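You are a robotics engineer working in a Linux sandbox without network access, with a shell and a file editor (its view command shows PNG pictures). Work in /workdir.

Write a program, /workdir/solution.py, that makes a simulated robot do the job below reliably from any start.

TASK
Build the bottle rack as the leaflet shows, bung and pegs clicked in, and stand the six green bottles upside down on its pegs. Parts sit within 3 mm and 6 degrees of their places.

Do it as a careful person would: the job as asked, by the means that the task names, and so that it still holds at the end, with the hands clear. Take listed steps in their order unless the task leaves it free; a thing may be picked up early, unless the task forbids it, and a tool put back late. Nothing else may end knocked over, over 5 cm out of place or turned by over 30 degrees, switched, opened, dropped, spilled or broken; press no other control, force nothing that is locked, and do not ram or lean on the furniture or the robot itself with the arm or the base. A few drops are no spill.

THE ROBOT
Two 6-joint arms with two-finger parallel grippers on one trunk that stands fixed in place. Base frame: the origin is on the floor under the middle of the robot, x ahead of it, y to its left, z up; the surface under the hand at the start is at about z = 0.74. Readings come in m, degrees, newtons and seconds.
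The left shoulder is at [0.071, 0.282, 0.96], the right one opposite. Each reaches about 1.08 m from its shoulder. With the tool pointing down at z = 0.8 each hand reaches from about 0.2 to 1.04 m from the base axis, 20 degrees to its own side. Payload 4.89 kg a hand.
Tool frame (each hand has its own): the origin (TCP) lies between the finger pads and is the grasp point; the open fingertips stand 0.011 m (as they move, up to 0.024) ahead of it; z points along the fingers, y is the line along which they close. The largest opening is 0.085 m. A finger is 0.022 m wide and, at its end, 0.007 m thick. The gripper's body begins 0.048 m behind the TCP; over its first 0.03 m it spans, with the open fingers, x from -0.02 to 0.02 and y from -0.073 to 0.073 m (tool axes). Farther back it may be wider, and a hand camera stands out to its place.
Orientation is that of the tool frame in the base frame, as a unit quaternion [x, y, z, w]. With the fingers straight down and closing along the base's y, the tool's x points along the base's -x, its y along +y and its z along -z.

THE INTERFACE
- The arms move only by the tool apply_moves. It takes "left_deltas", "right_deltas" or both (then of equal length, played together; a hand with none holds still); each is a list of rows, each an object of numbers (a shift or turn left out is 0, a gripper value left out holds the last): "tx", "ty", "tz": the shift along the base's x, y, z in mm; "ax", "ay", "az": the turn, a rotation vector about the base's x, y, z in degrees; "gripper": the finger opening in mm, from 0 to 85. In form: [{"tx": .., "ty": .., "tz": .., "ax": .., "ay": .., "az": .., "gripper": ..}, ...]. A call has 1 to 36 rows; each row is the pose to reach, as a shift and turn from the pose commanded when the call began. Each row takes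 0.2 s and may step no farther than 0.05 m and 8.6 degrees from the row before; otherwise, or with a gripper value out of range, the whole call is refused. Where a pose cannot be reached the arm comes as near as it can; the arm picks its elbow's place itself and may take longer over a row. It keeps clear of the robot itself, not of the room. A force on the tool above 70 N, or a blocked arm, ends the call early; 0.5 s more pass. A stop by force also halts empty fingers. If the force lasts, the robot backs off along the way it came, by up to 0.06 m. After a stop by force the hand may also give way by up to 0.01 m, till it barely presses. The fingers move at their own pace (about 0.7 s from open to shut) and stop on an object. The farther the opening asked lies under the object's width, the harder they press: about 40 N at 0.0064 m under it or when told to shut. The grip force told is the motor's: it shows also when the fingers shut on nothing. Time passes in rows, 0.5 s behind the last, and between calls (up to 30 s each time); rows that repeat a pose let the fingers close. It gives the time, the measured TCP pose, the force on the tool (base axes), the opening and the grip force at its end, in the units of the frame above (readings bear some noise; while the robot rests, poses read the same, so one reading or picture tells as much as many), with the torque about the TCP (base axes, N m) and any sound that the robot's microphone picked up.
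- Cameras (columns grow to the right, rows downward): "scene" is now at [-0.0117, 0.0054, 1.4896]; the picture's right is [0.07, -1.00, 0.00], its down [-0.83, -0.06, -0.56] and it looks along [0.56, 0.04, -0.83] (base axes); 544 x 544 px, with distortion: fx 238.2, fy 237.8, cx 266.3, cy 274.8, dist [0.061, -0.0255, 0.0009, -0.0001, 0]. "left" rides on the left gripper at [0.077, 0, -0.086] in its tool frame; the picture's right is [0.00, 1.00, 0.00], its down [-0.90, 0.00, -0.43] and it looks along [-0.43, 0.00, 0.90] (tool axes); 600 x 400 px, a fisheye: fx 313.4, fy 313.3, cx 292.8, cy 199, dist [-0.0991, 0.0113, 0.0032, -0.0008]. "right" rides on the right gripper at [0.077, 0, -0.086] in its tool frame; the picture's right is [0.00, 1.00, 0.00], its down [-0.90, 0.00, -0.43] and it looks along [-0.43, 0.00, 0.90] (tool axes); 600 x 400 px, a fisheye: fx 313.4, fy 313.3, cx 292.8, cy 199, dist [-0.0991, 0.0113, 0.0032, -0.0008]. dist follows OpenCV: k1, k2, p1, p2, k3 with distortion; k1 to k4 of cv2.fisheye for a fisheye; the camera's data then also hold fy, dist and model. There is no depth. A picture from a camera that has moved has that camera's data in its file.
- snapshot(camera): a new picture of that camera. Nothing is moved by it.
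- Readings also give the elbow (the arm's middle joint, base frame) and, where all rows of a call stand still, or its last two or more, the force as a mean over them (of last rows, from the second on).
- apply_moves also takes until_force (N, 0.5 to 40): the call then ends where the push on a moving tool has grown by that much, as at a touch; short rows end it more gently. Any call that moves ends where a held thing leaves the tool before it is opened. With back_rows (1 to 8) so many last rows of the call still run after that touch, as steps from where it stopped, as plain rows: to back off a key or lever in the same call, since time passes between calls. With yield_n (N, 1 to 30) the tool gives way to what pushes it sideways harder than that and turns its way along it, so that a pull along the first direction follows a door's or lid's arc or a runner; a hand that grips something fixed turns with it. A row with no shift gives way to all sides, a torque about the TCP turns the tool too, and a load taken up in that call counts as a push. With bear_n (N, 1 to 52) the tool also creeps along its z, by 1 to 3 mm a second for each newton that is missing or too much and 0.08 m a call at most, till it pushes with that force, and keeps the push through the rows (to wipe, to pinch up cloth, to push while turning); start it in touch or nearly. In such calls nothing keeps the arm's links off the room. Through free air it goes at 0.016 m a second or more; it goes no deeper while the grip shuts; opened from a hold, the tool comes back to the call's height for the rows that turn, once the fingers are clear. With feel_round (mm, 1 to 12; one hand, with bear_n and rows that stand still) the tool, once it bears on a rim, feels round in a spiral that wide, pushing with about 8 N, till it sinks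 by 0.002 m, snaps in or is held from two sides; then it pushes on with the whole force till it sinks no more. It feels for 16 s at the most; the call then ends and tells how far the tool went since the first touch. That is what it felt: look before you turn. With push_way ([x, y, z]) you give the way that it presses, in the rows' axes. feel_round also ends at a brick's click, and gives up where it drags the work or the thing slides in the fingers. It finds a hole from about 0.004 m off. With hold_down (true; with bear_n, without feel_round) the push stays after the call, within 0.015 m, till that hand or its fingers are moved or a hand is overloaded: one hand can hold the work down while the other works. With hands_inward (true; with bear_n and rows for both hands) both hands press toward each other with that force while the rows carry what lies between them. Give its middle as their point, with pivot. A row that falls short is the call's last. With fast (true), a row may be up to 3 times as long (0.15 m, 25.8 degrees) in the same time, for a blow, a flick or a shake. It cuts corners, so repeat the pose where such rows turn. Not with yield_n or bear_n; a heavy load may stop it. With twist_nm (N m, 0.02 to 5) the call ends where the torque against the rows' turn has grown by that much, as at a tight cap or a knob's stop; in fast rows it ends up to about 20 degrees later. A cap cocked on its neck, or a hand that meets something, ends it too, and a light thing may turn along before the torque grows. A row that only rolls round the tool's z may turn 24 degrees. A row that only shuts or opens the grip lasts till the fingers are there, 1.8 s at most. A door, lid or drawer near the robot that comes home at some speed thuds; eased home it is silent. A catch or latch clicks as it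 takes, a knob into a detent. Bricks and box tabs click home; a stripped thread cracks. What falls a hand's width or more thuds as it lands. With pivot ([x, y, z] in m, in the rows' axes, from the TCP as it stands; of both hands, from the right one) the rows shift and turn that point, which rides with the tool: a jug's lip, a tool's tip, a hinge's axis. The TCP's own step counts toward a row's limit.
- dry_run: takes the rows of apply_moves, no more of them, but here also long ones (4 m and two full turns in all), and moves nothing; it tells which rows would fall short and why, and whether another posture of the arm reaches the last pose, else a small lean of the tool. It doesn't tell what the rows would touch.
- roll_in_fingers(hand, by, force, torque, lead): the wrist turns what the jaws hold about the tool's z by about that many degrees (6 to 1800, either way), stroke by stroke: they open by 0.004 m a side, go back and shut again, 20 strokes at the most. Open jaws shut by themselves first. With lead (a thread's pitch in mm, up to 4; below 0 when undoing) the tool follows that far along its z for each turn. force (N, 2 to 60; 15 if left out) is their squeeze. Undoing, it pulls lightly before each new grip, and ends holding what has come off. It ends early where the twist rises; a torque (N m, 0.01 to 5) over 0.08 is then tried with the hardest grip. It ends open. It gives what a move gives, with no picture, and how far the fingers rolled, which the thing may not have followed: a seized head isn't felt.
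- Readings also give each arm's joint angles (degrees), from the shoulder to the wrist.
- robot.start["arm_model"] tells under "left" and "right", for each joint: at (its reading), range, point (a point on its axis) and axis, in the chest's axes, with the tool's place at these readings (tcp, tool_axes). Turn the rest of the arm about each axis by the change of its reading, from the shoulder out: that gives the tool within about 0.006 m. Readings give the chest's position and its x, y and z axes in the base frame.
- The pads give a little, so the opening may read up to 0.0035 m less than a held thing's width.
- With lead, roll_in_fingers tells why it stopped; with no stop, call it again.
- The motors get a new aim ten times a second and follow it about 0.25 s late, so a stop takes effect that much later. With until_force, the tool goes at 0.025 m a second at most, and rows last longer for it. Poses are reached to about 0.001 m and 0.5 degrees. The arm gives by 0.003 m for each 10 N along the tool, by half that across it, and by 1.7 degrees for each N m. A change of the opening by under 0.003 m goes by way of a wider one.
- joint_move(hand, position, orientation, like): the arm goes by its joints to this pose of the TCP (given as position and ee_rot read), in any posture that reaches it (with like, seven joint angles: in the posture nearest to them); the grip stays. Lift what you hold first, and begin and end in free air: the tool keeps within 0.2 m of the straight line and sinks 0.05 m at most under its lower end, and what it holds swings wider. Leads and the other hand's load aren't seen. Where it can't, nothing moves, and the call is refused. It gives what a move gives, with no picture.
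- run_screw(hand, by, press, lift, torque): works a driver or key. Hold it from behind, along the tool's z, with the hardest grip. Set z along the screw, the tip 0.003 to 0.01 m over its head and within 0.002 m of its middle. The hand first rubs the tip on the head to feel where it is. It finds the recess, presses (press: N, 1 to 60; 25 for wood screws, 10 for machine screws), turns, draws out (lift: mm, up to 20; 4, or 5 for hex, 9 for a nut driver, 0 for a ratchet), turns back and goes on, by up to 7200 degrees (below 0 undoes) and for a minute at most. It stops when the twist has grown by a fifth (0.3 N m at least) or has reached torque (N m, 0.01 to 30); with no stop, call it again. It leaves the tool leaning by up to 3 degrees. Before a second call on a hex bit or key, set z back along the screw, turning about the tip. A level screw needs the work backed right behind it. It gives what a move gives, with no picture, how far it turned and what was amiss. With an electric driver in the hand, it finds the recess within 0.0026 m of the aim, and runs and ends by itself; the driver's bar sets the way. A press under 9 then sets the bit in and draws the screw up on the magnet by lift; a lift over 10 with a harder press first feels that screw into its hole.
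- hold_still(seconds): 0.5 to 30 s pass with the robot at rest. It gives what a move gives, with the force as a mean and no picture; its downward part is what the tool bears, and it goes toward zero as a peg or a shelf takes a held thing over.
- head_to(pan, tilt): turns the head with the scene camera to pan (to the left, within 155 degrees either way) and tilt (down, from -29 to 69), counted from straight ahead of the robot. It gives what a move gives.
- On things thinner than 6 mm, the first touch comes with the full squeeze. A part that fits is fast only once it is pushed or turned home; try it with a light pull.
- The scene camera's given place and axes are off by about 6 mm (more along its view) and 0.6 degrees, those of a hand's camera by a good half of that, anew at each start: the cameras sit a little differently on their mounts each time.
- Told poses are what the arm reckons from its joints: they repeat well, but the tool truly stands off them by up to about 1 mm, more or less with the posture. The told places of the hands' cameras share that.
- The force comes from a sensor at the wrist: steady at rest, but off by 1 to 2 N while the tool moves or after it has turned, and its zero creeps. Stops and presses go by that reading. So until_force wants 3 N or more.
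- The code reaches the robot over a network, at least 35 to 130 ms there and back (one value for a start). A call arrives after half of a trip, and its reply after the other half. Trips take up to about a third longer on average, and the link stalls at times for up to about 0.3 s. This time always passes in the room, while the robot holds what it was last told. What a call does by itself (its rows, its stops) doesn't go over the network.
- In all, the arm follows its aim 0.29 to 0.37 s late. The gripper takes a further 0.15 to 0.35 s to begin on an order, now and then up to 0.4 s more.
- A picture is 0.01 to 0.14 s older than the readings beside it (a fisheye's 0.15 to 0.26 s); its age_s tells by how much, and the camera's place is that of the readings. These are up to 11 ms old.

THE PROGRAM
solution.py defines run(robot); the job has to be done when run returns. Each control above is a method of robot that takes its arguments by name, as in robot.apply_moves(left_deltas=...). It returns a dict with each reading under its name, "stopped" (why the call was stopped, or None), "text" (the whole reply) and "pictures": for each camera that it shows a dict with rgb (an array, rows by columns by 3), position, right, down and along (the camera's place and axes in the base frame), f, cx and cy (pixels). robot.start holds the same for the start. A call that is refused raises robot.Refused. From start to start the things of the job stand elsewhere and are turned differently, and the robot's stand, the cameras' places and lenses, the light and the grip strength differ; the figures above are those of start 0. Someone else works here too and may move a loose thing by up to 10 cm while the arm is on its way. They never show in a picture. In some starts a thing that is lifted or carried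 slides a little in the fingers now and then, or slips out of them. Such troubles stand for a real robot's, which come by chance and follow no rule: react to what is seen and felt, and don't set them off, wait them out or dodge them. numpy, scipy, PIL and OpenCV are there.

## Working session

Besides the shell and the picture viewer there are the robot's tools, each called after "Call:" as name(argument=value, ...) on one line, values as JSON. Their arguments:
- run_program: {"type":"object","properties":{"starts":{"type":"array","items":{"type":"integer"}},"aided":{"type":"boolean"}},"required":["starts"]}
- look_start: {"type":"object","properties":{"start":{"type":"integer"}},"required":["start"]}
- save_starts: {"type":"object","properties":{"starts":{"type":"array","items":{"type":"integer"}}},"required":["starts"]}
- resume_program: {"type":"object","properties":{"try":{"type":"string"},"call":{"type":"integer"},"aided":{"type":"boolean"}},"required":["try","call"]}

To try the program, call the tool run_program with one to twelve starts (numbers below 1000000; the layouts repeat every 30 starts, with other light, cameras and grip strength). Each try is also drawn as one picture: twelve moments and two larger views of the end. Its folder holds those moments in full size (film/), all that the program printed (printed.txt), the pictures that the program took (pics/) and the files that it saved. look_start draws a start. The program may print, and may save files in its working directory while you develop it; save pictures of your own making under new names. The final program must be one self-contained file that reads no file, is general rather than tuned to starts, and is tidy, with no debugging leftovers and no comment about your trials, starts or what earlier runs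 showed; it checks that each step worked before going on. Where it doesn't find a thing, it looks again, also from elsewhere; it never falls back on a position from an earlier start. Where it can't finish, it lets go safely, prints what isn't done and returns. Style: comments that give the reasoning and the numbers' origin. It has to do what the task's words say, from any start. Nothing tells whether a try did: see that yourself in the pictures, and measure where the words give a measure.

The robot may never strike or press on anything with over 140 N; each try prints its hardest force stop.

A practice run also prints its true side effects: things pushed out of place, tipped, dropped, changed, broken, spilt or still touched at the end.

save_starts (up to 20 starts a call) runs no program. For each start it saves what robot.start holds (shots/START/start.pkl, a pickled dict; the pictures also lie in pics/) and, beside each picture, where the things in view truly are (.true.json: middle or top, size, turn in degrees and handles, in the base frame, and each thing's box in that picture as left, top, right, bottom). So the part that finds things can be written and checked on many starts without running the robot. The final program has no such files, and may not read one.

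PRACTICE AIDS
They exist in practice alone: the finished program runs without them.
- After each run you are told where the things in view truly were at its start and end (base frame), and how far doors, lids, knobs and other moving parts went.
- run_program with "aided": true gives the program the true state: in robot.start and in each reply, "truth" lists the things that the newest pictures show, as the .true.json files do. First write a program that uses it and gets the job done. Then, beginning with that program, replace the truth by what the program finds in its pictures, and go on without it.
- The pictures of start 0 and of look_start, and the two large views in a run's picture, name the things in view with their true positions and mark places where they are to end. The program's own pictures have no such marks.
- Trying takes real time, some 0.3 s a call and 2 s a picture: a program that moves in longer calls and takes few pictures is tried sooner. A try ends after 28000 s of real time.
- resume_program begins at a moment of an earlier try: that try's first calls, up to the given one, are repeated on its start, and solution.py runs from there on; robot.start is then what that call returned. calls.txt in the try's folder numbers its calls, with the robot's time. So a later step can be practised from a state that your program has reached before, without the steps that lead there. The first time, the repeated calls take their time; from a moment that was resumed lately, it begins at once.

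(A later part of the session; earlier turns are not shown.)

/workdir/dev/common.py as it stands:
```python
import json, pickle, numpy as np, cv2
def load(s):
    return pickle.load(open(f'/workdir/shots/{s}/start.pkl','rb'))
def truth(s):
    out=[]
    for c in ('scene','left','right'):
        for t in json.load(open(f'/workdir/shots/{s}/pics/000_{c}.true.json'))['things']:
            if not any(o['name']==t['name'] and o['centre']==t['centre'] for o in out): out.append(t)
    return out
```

```bash
cd /workdir && ls -la . src dev runs
```

```text
.:
total 64
drwxr-xr-x  9 agent agent  4096 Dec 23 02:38 .
drwxr-xr-x 22 root  root   4096 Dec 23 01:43 ..
drwxr-xr-x  2 agent agent  4096 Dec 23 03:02 dev
drwxr-xr-x  2 agent agent  4096 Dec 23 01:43 pics
drwxr-xr-x 14 agent agent  4096 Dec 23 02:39 runs
drwxr-xr-x 32 agent agent  4096 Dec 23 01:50 shots
-rw-r--r--  1 agent agent 22810 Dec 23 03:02 solution.py
drwxr-xr-x  2 agent agent  4096 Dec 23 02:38 src
drwxr-xr-x  3 agent agent  4096 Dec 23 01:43 start0
drwxr-xr-x  2 agent agent  4096 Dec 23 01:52 view

dev:
total 52
drwxr-xr-x 2 agent agent  4096 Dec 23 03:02 .
drwxr-xr-x 9 agent agent  4096 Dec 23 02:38 ..
-rw-r--r-- 1 agent agent  5978 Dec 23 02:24 base.py
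-rw-r--r-- 1 agent agent   389 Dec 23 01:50 common.py
-rw-r--r-- 1 agent agent  1475 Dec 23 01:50 layouts.py
-rw-r--r-- 1 agent agent  2585 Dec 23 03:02 mock.py
-rw-r--r-- 1 agent agent   390 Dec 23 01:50 mont.py
-rw-r--r-- 1 agent agent  2075 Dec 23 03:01 rect.py
-rw-r--r-- 1 agent agent 10817 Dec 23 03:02 skeleton.py
-rw-r--r-- 1 agent agent   961 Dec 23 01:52 v.py

runs:
total 56
drwxr-xr-x 14 agent agent 4096 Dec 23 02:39 .
drwxr-xr-x  9 agent agent 4096 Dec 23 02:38 ..
drwxr-xr-x  3 agent agent 4096 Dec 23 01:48 002_start1
drwxr-xr-x  4 agent agent 4096 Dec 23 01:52 004_start0
drwxr-xr-x  4 agent agent 4096 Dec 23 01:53 005_start0
drwxr-xr-x  4 agent agent 4096 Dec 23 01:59 006_start0
drwxr-xr-x  4 agent agent 4096 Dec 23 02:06 007_start0
drwxr-xr-x  4 agent agent 4096 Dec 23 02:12 008_start0
drwxr-xr-x  4 agent agent 4096 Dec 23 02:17 009_start0
drwxr-xr-x  4 agent agent 4096 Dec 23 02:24 010_start0
drwxr-xr-x  4 agent agent 4096 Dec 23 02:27 011_start0
drwxr-xr-x  4 agent agent 4096 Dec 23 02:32 012_start0
drwxr-xr-x  4 agent agent 4096 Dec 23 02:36 013_start0
drwxr-xr-x  4 agent agent 4096 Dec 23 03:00 014_start0

src:
total 24
drwxr-xr-x 2 agent agent  4096 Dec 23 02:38 .
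drwxr-xr-x 9 agent agent  4096 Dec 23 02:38 ..
-rw-r--r-- 1 agent agent  1722 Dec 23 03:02 a_head.py
-rw-r--r-- 1 agent agent 10271 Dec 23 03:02 c_arm.py
```

```bash
cd /workdir && cat src/a_head.py src/c_arm.py
```

```text
"""Build the bottle rack and stand six bottles upside down on its pegs."""
import numpy as np
import cv2
from scipy import ndimage
from scipy.spatial.transform import Rotation

TABLE_Z = 0.74
UP = np.array([0.0, 0.0, 1.0])
CAMERA_AT = np.array([0.077, 0.0, -0.086])
CAMERA_ALONG = np.array([-0.43, 0.0, 0.903])

PAN_LENGTH, PAN_WIDTH, PAN_HEIGHT = 0.296, 0.200, 0.018
PAN_FLOOR = 0.004
DRAIN_X = 0.046
SEAT_Y = 0.052
RAIL_LENGTH, RAIL_WIDTH, RAIL_HEIGHT = 0.264, 0.046, 0.0145
STUD_PITCH, STUD_HEIGHT = 0.092, 0.0085
PEG_HEIGHT, BUNG_HEIGHT, BOTTLE_HEIGHT = 0.080, 0.024, 0.150


class Setback(Exception):
    """A step went wrong in a way that looking again and retrying may cure."""


class Dropped(Setback):
    """The thing carried has left the fingers."""


class GiveUp(Exception):
    """The job cannot be finished."""


def unit(v):
    return np.asarray(v, float) / np.linalg.norm(v)


def about(axis, degrees):
    return Rotation.from_euler(axis, degrees, degrees=True).as_matrix()


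def pose_at(position, yaw, slant=0.0, swing=0.0):
    """A tool pose as six numbers. From fingers straight down, the tool is slanted about its
    closing line toward the heading yaw (the camera trails behind), then swung sideways."""
    return np.r_[position, yaw, slant, swing].astype(float)


def axes_of(pose):
    return about("ZXY", [pose[3], pose[5], -pose[4]]) * [-1.0, 1.0, -1.0]


def shifted(pose, by):
    return pose + np.r_[by, 0, 0, 0]


def heading_of(v):
    return float(np.degrees(np.arctan2(v[1], v[0])))


def wrap(degrees, period=360.0):
    return (degrees + period / 2) % period - period / 2


def apart(a, b):
    """Distance seen from above."""
    return float(np.hypot(a[0] - b[0], a[1] - b[1]))


def fingertip(gap):
    """How far the fingertips stand ahead of the TCP: they swing on 57 mm links,
    from 24 mm when shut to 11 mm when fully open."""
    return 0.024 - 0.057 + np.sqrt(0.057 ** 2 - (gap / 2 - 0.005) ** 2)


def hand_spheres(gap):
    """The hand as rows of (x, y, z, radius) in the tool frame."""
    tip, half = fingertip(gap), gap / 2
    spheres = [(0.082, 0, -0.100, 0.020), (0.055, 0, -0.115, 0.014), (-0.042, 0, -0.104, 0.026),
               (0, 0, -0.075, 0.028), (0, 0, -0.115, 0.040), (0, 0, -0.160, 0.042), (0, 0, -0.200, 0.042)]
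    for side in (1, -1):
        for x in (0.005, -0.005):
            spheres += [(x, side * (half + 0.005), tip - back, 0.008) for back in (0.007, 0.019, 0.031)]
        spheres += [(0, side * (half + 0.017), tip - 0.052, 0.017),
                    (0, side * (half / 2 + 0.037), -0.054, 0.017), (0, side * 0.055, -0.078, 0.018)]
    return np.array(spheres)


def clearance(spheres, obstacles):
    """Least distance from spheres to obstacles. An obstacle is a row (x0, y0, x1, y1,
    radius, top): a line on the table, thickened by the radius and raised to the top."""
    if len(obstacles) == 0:
        return 1.0
    start, line = obstacles[:, :2], obstacles[:, 2:4] - obstacles[:, :2]
    offset = spheres[:, None, :2] - start
    share = np.clip((offset * line).sum(2) / ((line ** 2).sum(1) + 1e-12), 0, 1)
    beside = np.linalg.norm(offset - share[..., None] * line, axis=2) - obstacles[:, 4]
    above = spheres[:, None, 2] - obstacles[:, 5]
    distance = np.where((beside > 0) & (above > 0), np.hypot(beside, above), np.maximum(beside, above))
    return float((distance - spheres[:, None, 3]).min())


class Arm:
    """One arm: its kinematics, and moves given as poses in the base frame."""

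    def __init__(self, robot, name):
        self.robot, self.name = robot, name
        self.side = 1 if name == "left" else -1
        model = robot.start["arm_model"][name]
        point, lateral = np.array(model["point"]), np.array(model["axis"][1])
        link = lambda a, b: np.linalg.norm(np.cross(point[b] - point[a], lateral))
        self.base = point[0] + robot.start["chest position"]
        self.upper, self.fore = link(1, 3), link(3, 4)
        self.wrist_link = abs((point[6] - point[5]) @ model["axis"][5])
        self.wrist_offset = abs((point[6] - point[0]) @ lateral)
        self.tool_length = (model["tcp"] - point[5]) @ np.array(model["tool_axes"][2])
        self.load = None
        self.heard = ""
        self.read(robot.start)
        self.commanded = (self.position, self.axes)
        yaw, swing, slant = Rotation.from_matrix(self.axes * [-1, 1, -1]).as_euler("ZXY", degrees=True)
        self.pose = pose_at(self.position, yaw, -slant, swing)

    def read(self, reply):
        self.position = np.array(reply[self.name + "_position"])
        self.axes = Rotation.from_quat(reply[self.name + "_ee_rot"]).as_matrix()
        self.gap = reply[self.name + "_finger_gap"]
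        self.force = np.array(reply[self.name + "_wrist_force"])

    def posture(self, pose):
        """Closed-form inverse kinematics, elbow up: how much reach is left, whether the joints
        allow the pose, and spheres round the wrist and the end of the forearm."""
        axes = axes_of(pose)
        wrist = pose[:3] - self.tool_length * axes[:, 2] - self.base
        radius = max(np.hypot(wrist[0], wrist[1]), self.wrist_offset)
        heading = np.arctan2(wrist[1], wrist[0]) + self.side * np.arcsin(self.wrist_offset / radius)
        ahead = np.array([np.cos(heading), np.sin(heading), 0.0])
        inward = self.side * np.array([ahead[1], -ahead[0], 0.0])
        pitch = np.arctan2(-axes[:, 2] @ ahead, -axes[2, 2])
        link = np.cos(pitch) * ahead - np.sin(pitch) * UP
        roll = np.arctan2(link @ axes[:, 1], -link @ axes[:, 0])
        knee = wrist - self.wrist_link * link
        span = np.hypot(knee @ ahead, knee[2])
        elbow = np.arccos(np.clip((span ** 2 - self.upper ** 2 - self.fore ** 2)
                                  / (2 * self.upper * self.fore), -1, 1))
        forearm = np.arctan2(knee @ ahead, knee[2]) + np.arctan2(
            self.upper * np.sin(elbow), self.fore + self.upper * np.cos(elbow))
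        # The joints' ranges less a margin; a tool square to the arm's plane is a singularity.
        allowed = (np.degrees(elbow) < 155 and -55 < np.degrees(forearm - pitch) < 262
                   and abs(axes[:, 2] @ inward) < 0.97 and abs(np.degrees(roll)) < 165 and radius > 0.22)
        end = knee - self.wrist_offset * inward
        back = -np.sin(forearm) * ahead - np.cos(forearm) * UP
        centres = [wrist, knee, knee - 0.02 * link, (knee + end) / 2, end, end + 0.08 * back, end + 0.16 * back]
        spheres = np.c_[self.base + np.array(centres), np.full(len(centres), 0.048)]
        return self.upper + self.fore - span, allowed, spheres

    def reaches(self, pose):
        spare, allowed, _ = self.posture(pose)
        return allowed and spare >= 0.005

    def spheres(self, pose, gap, load=None):
        local = hand_spheres(gap) if load is None else np.vstack([hand_spheres(gap), load.spheres()])
        return np.vstack([np.c_[pose[:3] + local[:, :3] @ axes_of(pose).T, local[:, 3]], self.posture(pose)[2]])

    @staticmethod
    def line(start, end, step=0.045):
        """Poses from start to end, in steps that one row may take (0.05 m and 8.6 degrees)."""
        probes = [axes_of(pose) for pose in np.linspace(start, end, 7)]
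        arc = 6 * np.degrees(max(Rotation.from_matrix(b @ a.T).magnitude() for a, b in zip(probes, probes[1:])))
        rows = int(max(1, np.ceil(np.linalg.norm(end[:3] - start[:3]) / step), np.ceil(arc / 8.0)))
        return list(np.linspace(start, end, rows + 1)[1:])

    def play(self, poses, gap=None, settle=0, **options):
        """Run through poses. Returns True if a touch that was asked for ended the move."""
        poses = list(poses) + [poses[-1]] * settle
        if np.degrees(Rotation.from_matrix(axes_of(poses[0]) @ self.commanded[1].T).magnitude()) > 8.5:
            poses.insert(0, self.pose)
        self.heard = ""
        for first in range(0, len(poses), 36):
            part = poses[first:first + 36]
            rows = []
            for pose in part:
                turn = Rotation.from_matrix(axes_of(pose) @ self.commanded[1].T).as_rotvec(degrees=True)
                values = np.r_[(pose[:3] - self.commanded[0]) * 1000, turn]
                rows.append(dict(zip(("tx", "ty", "tz", "ax", "ay", "az"), values.tolist())))
            if gap is not None and first == 0:
                rows[0]["gripper"] = float(np.clip(gap * 1000, 0, 85))
            reply = self.robot.apply_moves(**{self.name + "_deltas": rows}, **options)
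            self.read(reply)
            self.heard += str(reply.get("heard", ""))
            stopped, short = reply["stopped"], "out of reach" in reply["text"]
            if stopped or short:
                # Rows count from the commanded pose, which the robot resets in these cases.
                self.pose = min([self.pose] + part, key=lambda pose: np.abs(axes_of(pose) - self.axes).sum())
                self.take_measured_pose()
            else:
                self.pose, self.commanded = part[-1], (part[-1][:3], axes_of(part[-1]))
            if self.load is not None and self.gap < self.load.gap / 2:
                self.load = None
                raise Dropped("it slipped out of the %s hand" % self.name)
            if stopped and "as was asked" in stopped:
                return True
            if stopped or (short and np.linalg.norm(self.position - part[-1][:3]) > 0.01):
                raise Setback(stopped or "the %s arm fell short" % self.name)
        return False

    def take_measured_pose(self):
        self.pose = np.r_[self.position, self.pose[3:]]
        self.commanded = (self.position, self.axes)

    def move(self, pose, step=0.035, **options):
        return self.play(self.line(self.pose, pose, step), **options)

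    def shift(self, by, step=0.02, **options):
        return self.move(shifted(self.pose, by), step, **options)

    def move_exactly(self, pose, step=0.02, **options):
        """Move through free air, and take out what earlier stops have left of an offset."""
        for _ in range(2):
            self.move(pose, step, settle=2, **options)
            twist = np.degrees(Rotation.from_matrix(axes_of(pose) @ self.axes.T).magnitude())
            if np.linalg.norm(self.position - pose[:3]) < 0.0006 and twist < 0.4:
                break
            self.take_measured_pose()

    def fingers(self, gap):
        self.play([self.pose], gap=gap, settle=1)

    def within_reach(self, pose):
        """The pose, drawn in toward the arm's base as far as its reach demands."""
        inward = unit((self.base - pose[:3]) * [1, 1, 0])
        for _ in range(8):
            lack = 0.004 - self.posture(pose)[0]
            if lack <= 0:
                break
            pose = shifted(pose, (lack + 0.001) * inward)
        return pose

    def travel(self, goal, obstacles, gap=None, settle=2):
        """Go up, across and down, at the lowest height that clears the obstacles well."""
        start = self.pose
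        across = [start] + self.line(start, goal, 0.04)
        width = max(self.gap, gap or 0)
        # Things may have been shifted since they were seen, so a long way gives them a wide berth.
        wide = obstacles + [0, 0, 0, 0, min(0.1, apart(start, goal)), 0]
        best = None
        for height in np.arange(min(start[2], goal[2]), max(1.24, goal[2] + 0.01), 0.015):
            level = [self.within_reach(shifted(pose, UP * max(0, height - pose[2]))) for pose in across]
            body = np.vstack([self.spheres(pose, width, self.load) for pose in level])
            room = min(clearance(body, obstacles), clearance(body, wide[wide[:, 5] < TABLE_Z + 0.2]))
            if best is None or room > best[0] + 0.002:
                best = (room, level)
            if room > 0.018:
                break
        poses = []
        for a, b in zip([start] + best[1], best[1] + [goal]):
            if not np.allclose(a, b):
                poses += self.line(a, b)
        self.play(poses or [goal], gap=gap, settle=settle)
```

```bash
cd /workdir && cat dev/skeleton.py dev/mock.py
```

```text
import pickle
class Load:
    def __init__(s,gap,pts): s.gap=gap; s.p=np.array(pts)
    def spheres(s): return s.p
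class Spy:
    """logs unexplained movement of things"""
    def __init__(s,robot):
        s.r=robot; s.start=robot.start; s.Refused=robot.Refused; s.n=0; s.last=robot.start
        s.T=[dict(t) for t in robot.start['truth'] if 'tray' not in t['name']]; s.held={}; s.rel={}
    def __getattr__(s,k):
        def f(**kw):
            r=getattr(s.r,k)(**kw); s.n+=1; prev=s.last
            if 'left_position' in r: s.last=r
            from scipy.optimize import linear_sum_assignment
            for name in set(t['name'] for t in s.T):
                old=[t for t in s.T if t['name']==name]; new=[t for t in r['truth'] if t['name']==name]
                if not new: continue
                C=np.array([[np.linalg.norm(np.array(a['centre'])-b['centre'])**0.5 for b in new] for a in old])
                for i,j in zip(*linear_sum_assignment(C)):
                    d=np.array(new[j]['centre'])-old[i]['centre']
                    if np.linalg.norm(d)>0.006 and not any(old[i] is v for v in s.held.values()):
                        print('  !MOVED call',s.n,r.get('time_s'),name,old[i]['centre'],'by',d.round(3),'yaw',old[i]['yaw'],new[j]['yaw'],'tilt',new[j]['tilt'],'hands',prev['left_position'],prev['right_position'],'->',s.last['left_position'],s.last['right_position'])
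                    old[i].update(new[j])
            if 'left_position' in r:
              for h,t in s.held.items():
                R=Rotation.from_quat(r[h+'_ee_rot']).as_matrix(); rel=R.T@(np.array(t['centre'])-r[h+'_position'])
                if h in s.rel and np.linalg.norm(rel-s.rel[h])>0.0022: print('  !SLID call',s.n,r['time_s'],h,t['name'],'tool',((rel-s.rel[h])*1000).round(1),'world',(R@(rel-s.rel[h])*1000).round(1),'tilt',t['tilt'],'at',t['centre'],'gap',r[h+'_finger_gap'],'tcp',prev[h+'_position'],r[h+'_position'])
                s.rel[h]=rel
            ex=[l for l in r['text'].split('\n') if not l.startswith(('left_','right_','chest','head','time_s','stops so','pictures','heard: snap')) and 'joints allow' not in l and 'as was asked' not in l]
            if ex and k!='snapshot': print('  !TEXT call',s.n,ex)
            return r
        return f
def run(robot):
    robot=Spy(robot)
    L,R=Arm(robot,'left'),Arm(robot,'right')
    def things(n): return [t for t in robot.T if n in t['name']]
    def foot(t): return np.array([*t['centre'][:2],t['foot_top_z'][0]])
    def snap(arm,tag):
        n=arm if isinstance(arm,str) else arm.name
        r=robot.snapshot(camera=n); p=dict(r['pictures'][n]); p['png']=cv2.imencode('.png',p.pop('rgb'))[1]
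        pickle.dump(dict(p,truth=robot.T,held=robot.held,hand=n,arms={a.name:(a.position,a.axes,a.gap) for a in(L,R)}),open('%03d_%s.pkl'%(robot.n,tag),'wb'))
    pan=things('drip')[0]
    def panpt(x,y,z): return foot(pan)+about('z',pan['yaw'])@[x,y,z]
    def obst(skip=None):
        o=[]
        for t in robot.T:
            if t is skip or any(t is v for v in robot.held.values()): continue
            x,y,z=foot(t); top=t['foot_top_z'][1]
            if 'beer' in t['name']: o+=[(x,y,x,y,0.028,z+0.105),(x,y,x,y,0.014 if t['tilt']<20 else 0.028,top)]
            if 'e peg' in t['name']: o+=[(x,y,x,y,0.008,top)]
        o.append((0.5,0,0.5,0,2,0.735))
        return np.array(o)
    def choose(arm,p,slant,gap,rise,ob,yaws=None,prefer=0):
        best=None; h=heading_of(p-arm.base)
        for sl in (slant,slant+15):
          for yaw in (h+np.arange(-90,91,10) if yaws is None else [h+wrap(y-h) for y in yaws]):
            P=pose_at(p,yaw,sl)
            if not(arm.reaches(P) and arm.reaches(shifted(P,UP*rise))): continue
            c=clearance(arm.spheres(P,gap),ob[:-1])
            cost=abs(wrap(yaw-h/2-prefer))/90+max(0,0.025-c)*200
            if best is None or cost<best[0]: best=(cost,P,c)
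          if best is not None: break
          print('  more slant')
        if best is None: raise Setback('no reach')
        if best[2]<0.008: print('  tight',best[2])
        return best[1]
    def look(arm,p,dist,yaws,slants,tag,gap=None):
        for sl in slants:
            for yaw in yaws:
                P=pose_at(p,yaw,sl); P=shifted(P,-axes_of(P)@(CAMERA_ALONG*dist+CAMERA_AT))
                if arm.reaches(P) and clearance(arm.spheres(P,0.085),obst())>0.02:
                    arm.travel(P,obst(),gap=gap); snap(arm,tag); return
        print('no look',tag)
    def take(arm,t,spheres):
        arm.fingers(0); robot.held[arm.name]=t; robot.rel[arm.name]=arm.axes.T@(np.array(t['centre'])-arm.position)
        if arm.gap<0.005: raise Setback('missed')
        arm.load=Load(arm.gap,[(*(arm.axes.T@(np.array(c)-arm.position)),r) for c,r in spheres])
    def free(arm,gap):
        arm.load=None; robot.held.pop(arm.name,None); arm.fingers(gap); arm.take_measured_pose()
    def pick(arm,t,h,slant,gap,height,rad,tag,lk=True):
        p=foot(t); rise=height-h+0.045
        P=choose(arm,p+UP*h,slant,gap,rise,obst(t)); yaw=P[3]
        if lk: look(arm,p+UP*height/2,0.27,sorted([yaw-50,yaw+50],key=abs)+[yaw],(0,15,30),tag+'_look',0.085)
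        for i in range(3):
            p=foot(t); P=choose(arm,p+UP*h,slant,gap,rise,obst(t))
            arm.travel(shifted(P,UP*rise),obst(),gap=gap); snap(arm,tag+'_hover')
            if apart(p,foot(t))<0.003: break
        arm.move_exactly(P)
        take(arm,t,[(p+UP*z,rad) for z in np.arange(rad,height,rad)])
        arm.shift(UP*rise)
    def push(dst,h,tag):
        slant=R.pose[4]
        for i in range(3):
            p=dst(); P=choose(R,p+UP*h,slant,0.035,0.05,obst())
            R.travel(shifted(P,UP*0.05),obst()); snap(R,tag+'_over')
            if apart(p,dst())<0.003: break
        off=foot(robot.held['right'])-R.position
        R.move_exactly(pose_at(p-off+UP*0.012,*P[3:]))
        R.play([R.pose],settle=12,bear_n=15,push_way=[0,0,-1]); R.take_measured_pose()
        ok='snap' in R.heard
        if not ok: print(tag,'push',ok,round((R.position+off-p)[2]*1000,1),R.force)
        return ok
    def attempt(f,*a):
        for i in range(2):
            try: return f(*a)
            except Setback as e:
                print('SETBACK',robot.n,repr(e))
                for arm in(L,R):
                    t=robot.held.get(arm.name)
                    if t is not None:
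                        free(arm,0.085); robot.hold_still(seconds=3); print('   lies',t); snap(arm,'drop')
                        if t['centre'][2]>0.7: look(arm,np.array(t['centre']),0.27,(0,30,-30),(0,15,30),'drop_look'); look(arm,np.array(t['centre']),0.27,(70,-70),(0,15,30),'drop_look')
                        if t['tilt']>10 or t['centre'][2]<0.7: return
    high=np.array([(0.5,0,0.5,0,2,1.06)])
    for arm,pts in((L,((0.72,0.35),(0.47,0.15),(0.42,0.5))),(R,((0.72,-0.2),(0.72,-0.45),(0.47,-0.1),(0.42,-0.5)))):
        for x,y in pts: arm.travel(pose_at([x,y,1.11],0),high); snap(arm,'survey')
    snap('scene','scene')
    for arm in(L,R):
        h=heading_of(foot(pan)-arm.base)
        look(arm,foot(pan),0.32,(h/2,h),(-10,0,10,20),'calib')
        for d in(-60,60):
            arm.travel(arm.within_reach(pose_at(panpt(DRAIN_X,0,0.14),h/2+d)),obst()); snap(arm,'calib')
        if arm is L: L.travel(pose_at([0.42,0.5,1.08],0),obst())
    def bung():
        pick(R,things('bung')[0],0.0365,0,0.04,0.024,0.011,'bung')
        push(lambda:panpt(DRAIN_X,0,0.005),0.0365,'bung'); free(R,0.035); R.shift(UP*0.04)
    attempt(bung)
    def rail(t,side):
        look(R,foot(t),0.28,(0,),(-20,-10,0,10),'rail_look',0.085)
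        for i in range(3):
            p=foot(t); P=pose_at(p+UP*0.028,wrap(t['yaw'],180))
            R.travel(shifted(P,UP*0.05),obst(),gap=0.054); snap(R,'rail_hover')
            if apart(p,foot(t))<0.003: break
        R.move_exactly(P)
        take(R,t,[(p+axes_of(P)[:,0]*x+UP*0.02,0.025) for x in np.linspace(-.115,.115,7)]); R.shift(UP*0.05)
        for i in range(3):
            p=panpt(0,side*SEAT_Y,0.004); P=choose(R,p+UP*0.028,0,0.056,0.04,obst(),[pan['yaw'],pan['yaw']+180])
            R.travel(shifted(P,UP*0.04),obst()); snap(R,'rail_over')
            if apart(p,panpt(0,side*SEAT_Y,0))<0.003: break
        R.move_exactly(shifted(P,UP*0.017)); R.move(shifted(P,-UP*0.002),step=0.003,settle=1)
        free(R,0.056); R.shift(UP*0.04); print('rail',t['foot_top_z'],t['tilt'])
        look(R,foot(pan),0.28,(20,40),(-10,0,10,20),'rail_in',0.085)
    rails=things('rail')
    for t,side in zip(rails,(1,-1)): attempt(rail,t,side)
    def peg(t,r,x,i):
        pick(R,t,0.06,25,0.04,0.08,0.015,'peg',i%2==0)
        push(lambda:foot(r)+about('z',r['yaw'])@[x,0,RAIL_HEIGHT],0.06,'peg'); free(R,0.035); R.shift(UP*0.05)
    pegs=things('e peg')
    for i,t in enumerate(pegs): attempt(peg,t,rails[i//3],(i%3-1)*STUD_PITCH,i)
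    look(R,foot(pan),0.3,(20,40),(-10,0,10,20),'pegs_in',0.085)
    H=np.array([0.52,0.07,1.0])
    R.travel(pose_at([0.52,-0.3,1.05],0,30),obst())
    def bottle(t,pg,i):
        pick(L,t,0.146,30,0.06,0.15,0.028,'bottle',i%2==0)
        L.travel(pose_at(H+UP*0.1,110,30),obst(),settle=0); L.move(pose_at(H,180,30,90),settle=2); snap(L,'bottle_level'); print('level',((t['centre']-L.position)*1000).round(),t['tilt'],L.gap,end=' ')
        c=np.array(t['centre']); G=pose_at(c+unit(c-L.position)*0.063,0,30,90)
        R.move(shifted(G,[0,-0.08,0]),gap=0.085,settle=2)
        if i%2==0: snap(R,'bottle_meet')
        R.move_exactly(G); take(R,t,[(c+[0,y,0],0.028) for y in(-0.05,0,0.047)])
        free(L,0.06); L.shift([0,0.08,0],settle=2); print('given',((t['centre']-R.position)*1000).round(),t['tilt'],R.gap,end=' ')
        L.move(pose_at([0.48,0.45,1.08],30,30))
        R.move(pose_at([0.52,-0.1,1.1],0,30))
        for i in range(3):
            p=foot(pg); P=choose(R,p+UP*0.15,30,0.068,0.085,obst())
            R.travel(shifted(P,UP*0.09),obst()); snap(R,'bottle_over')
            if apart(p,foot(pg))<0.003: break
        off=(np.array(t['centre'])-R.position); print('over',(off*1000).round(1),t['tilt'],end=' ')
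        P=shifted(P,-off*[1.5,1.5,0])
        R.move_exactly(shifted(P,UP*0.076)); R.move(shifted(P,-UP*0.01),step=0.005,until_force=6); print('down',((R.position-p)*1000).round(1)[2],end=' ')
        free(R,0.068); R.shift(UP*0.05,step=0.015); print('placed',((np.array(t['centre'])-foot(pg))*1000).round(1),t['tilt'])
    done=[t for t in sorted(pegs[:3],key=lambda t:-apart(t['centre'],R.base))+sorted(pegs[3:],key=lambda t:-apart(t['centre'],R.base)) if abs(foot(t)[2]-0.758)<0.002]
    for i,(t,pg) in enumerate(zip(things('beer'),done)):
        attempt(bottle,t,pg,i)
        attempt(lambda:R.travel(pose_at([0.52,-0.3,1.05],0,30),obst(),settle=0))
    look(R,foot(pan)+UP*0.15,0.25,(20,40),(0,10,20),'done',0.085); snap('scene','done_scene')
    print('.'*3000)
"""kinematic stand-in for the robot, to catch coding errors before a real try"""
import sys; sys.path.insert(0,'/workdir/dev'); sys.path.insert(0,'/workdir')
from common import *
import base, copy
from scipy.spatial.transform import Rotation as Rot
class Mock:
    class Refused(Exception): pass
    def __init__(s,n):
        s.start=load(n); s.T=truth(n); s.start['truth']=copy.deepcopy(s.T); s.t=0; s.calls=0; s.pics=0
        s.P={h:(np.array(s.start[h+'_position']),Rot.from_quat(s.start[h+'_ee_rot']).as_matrix()) for h in('left','right')}; s.g={'left':.085,'right':.085}; s.held={}
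    def rep(s,text=''):
        r=dict(stopped=None,text=text,time_s=s.t,truth=copy.deepcopy(s.T),pictures={})
        for h,(p,R) in s.P.items(): r.update({h+'_position':list(p),h+'_ee_rot':Rot.from_matrix(R).as_quat(),h+'_finger_gap':s.g[h],h+'_wrist_force':[0,0,0]})
        return r
    def hold_still(s,seconds): s.t+=seconds; return s.rep()
    def snapshot(s,camera):
        s.pics+=1; r=s.rep(); r['pictures']={camera:s.start['pictures'][camera]}; return r
    def apply_moves(s,left_deltas=None,right_deltas=None,**kw):
        s.calls+=1; text=''
        for h,rows in(('left',left_deltas),('right',right_deltas)):
            if not rows: continue
            assert len(rows)<=36; s.t+=0.2*len(rows)+0.7; p0,R0=s.P[h]
            for r in rows:
                p=p0+np.array([r[k] for k in('tx','ty','tz')])/1000; R=Rot.from_rotvec([r[k] for k in('ax','ay','az')],degrees=True).as_matrix()@R0
                assert np.linalg.norm(p-s.P[h][0])<=0.05 and np.degrees(Rot.from_matrix(R@s.P[h][1].T).magnitude())<=8.6
                q,L=base.ik(h,p,R); q0,_=base.ik(h,*s.P[h])
                if L>0.8165 or abs(q[3])>175 or not 12<q[2]<168 or np.abs(q-q0).max()>30: print('MOCK: bad pose',h,s.calls,p.round(3),q.round(),round(L,3))
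                s.P[h]=(p,R)
                if h in s.held:
                    t,rel=s.held[h]; c=p+R@rel; t['foot_top_z']=[z+c[2]-t['centre'][2] for z in t['foot_top_z']]; t['centre']=list(c)
                if 'gripper' in r:
                    s.g[h]=r['gripper']/1000; s.held.pop(h,None)
                    if r['gripper']==0:
                        t=min(s.T[1:],key=lambda t:np.linalg.norm((p-t['centre'])*[1,1,0.5])); s.held[h]=(t,R.T@(t['centre']-p)); s.g[h]=0.02
        r=s.rep('time_s')
        if 'bear_n' in kw: r['heard']='snap'
        return r
if __name__=='__main__':
    import solution,os; os.chdir('/tmp')
    for n in map(int,sys.argv[1:]):
        m=Mock(n); solution.run(m); print(n,'time',m.t,'calls',m.calls,'pics',m.pics)
```

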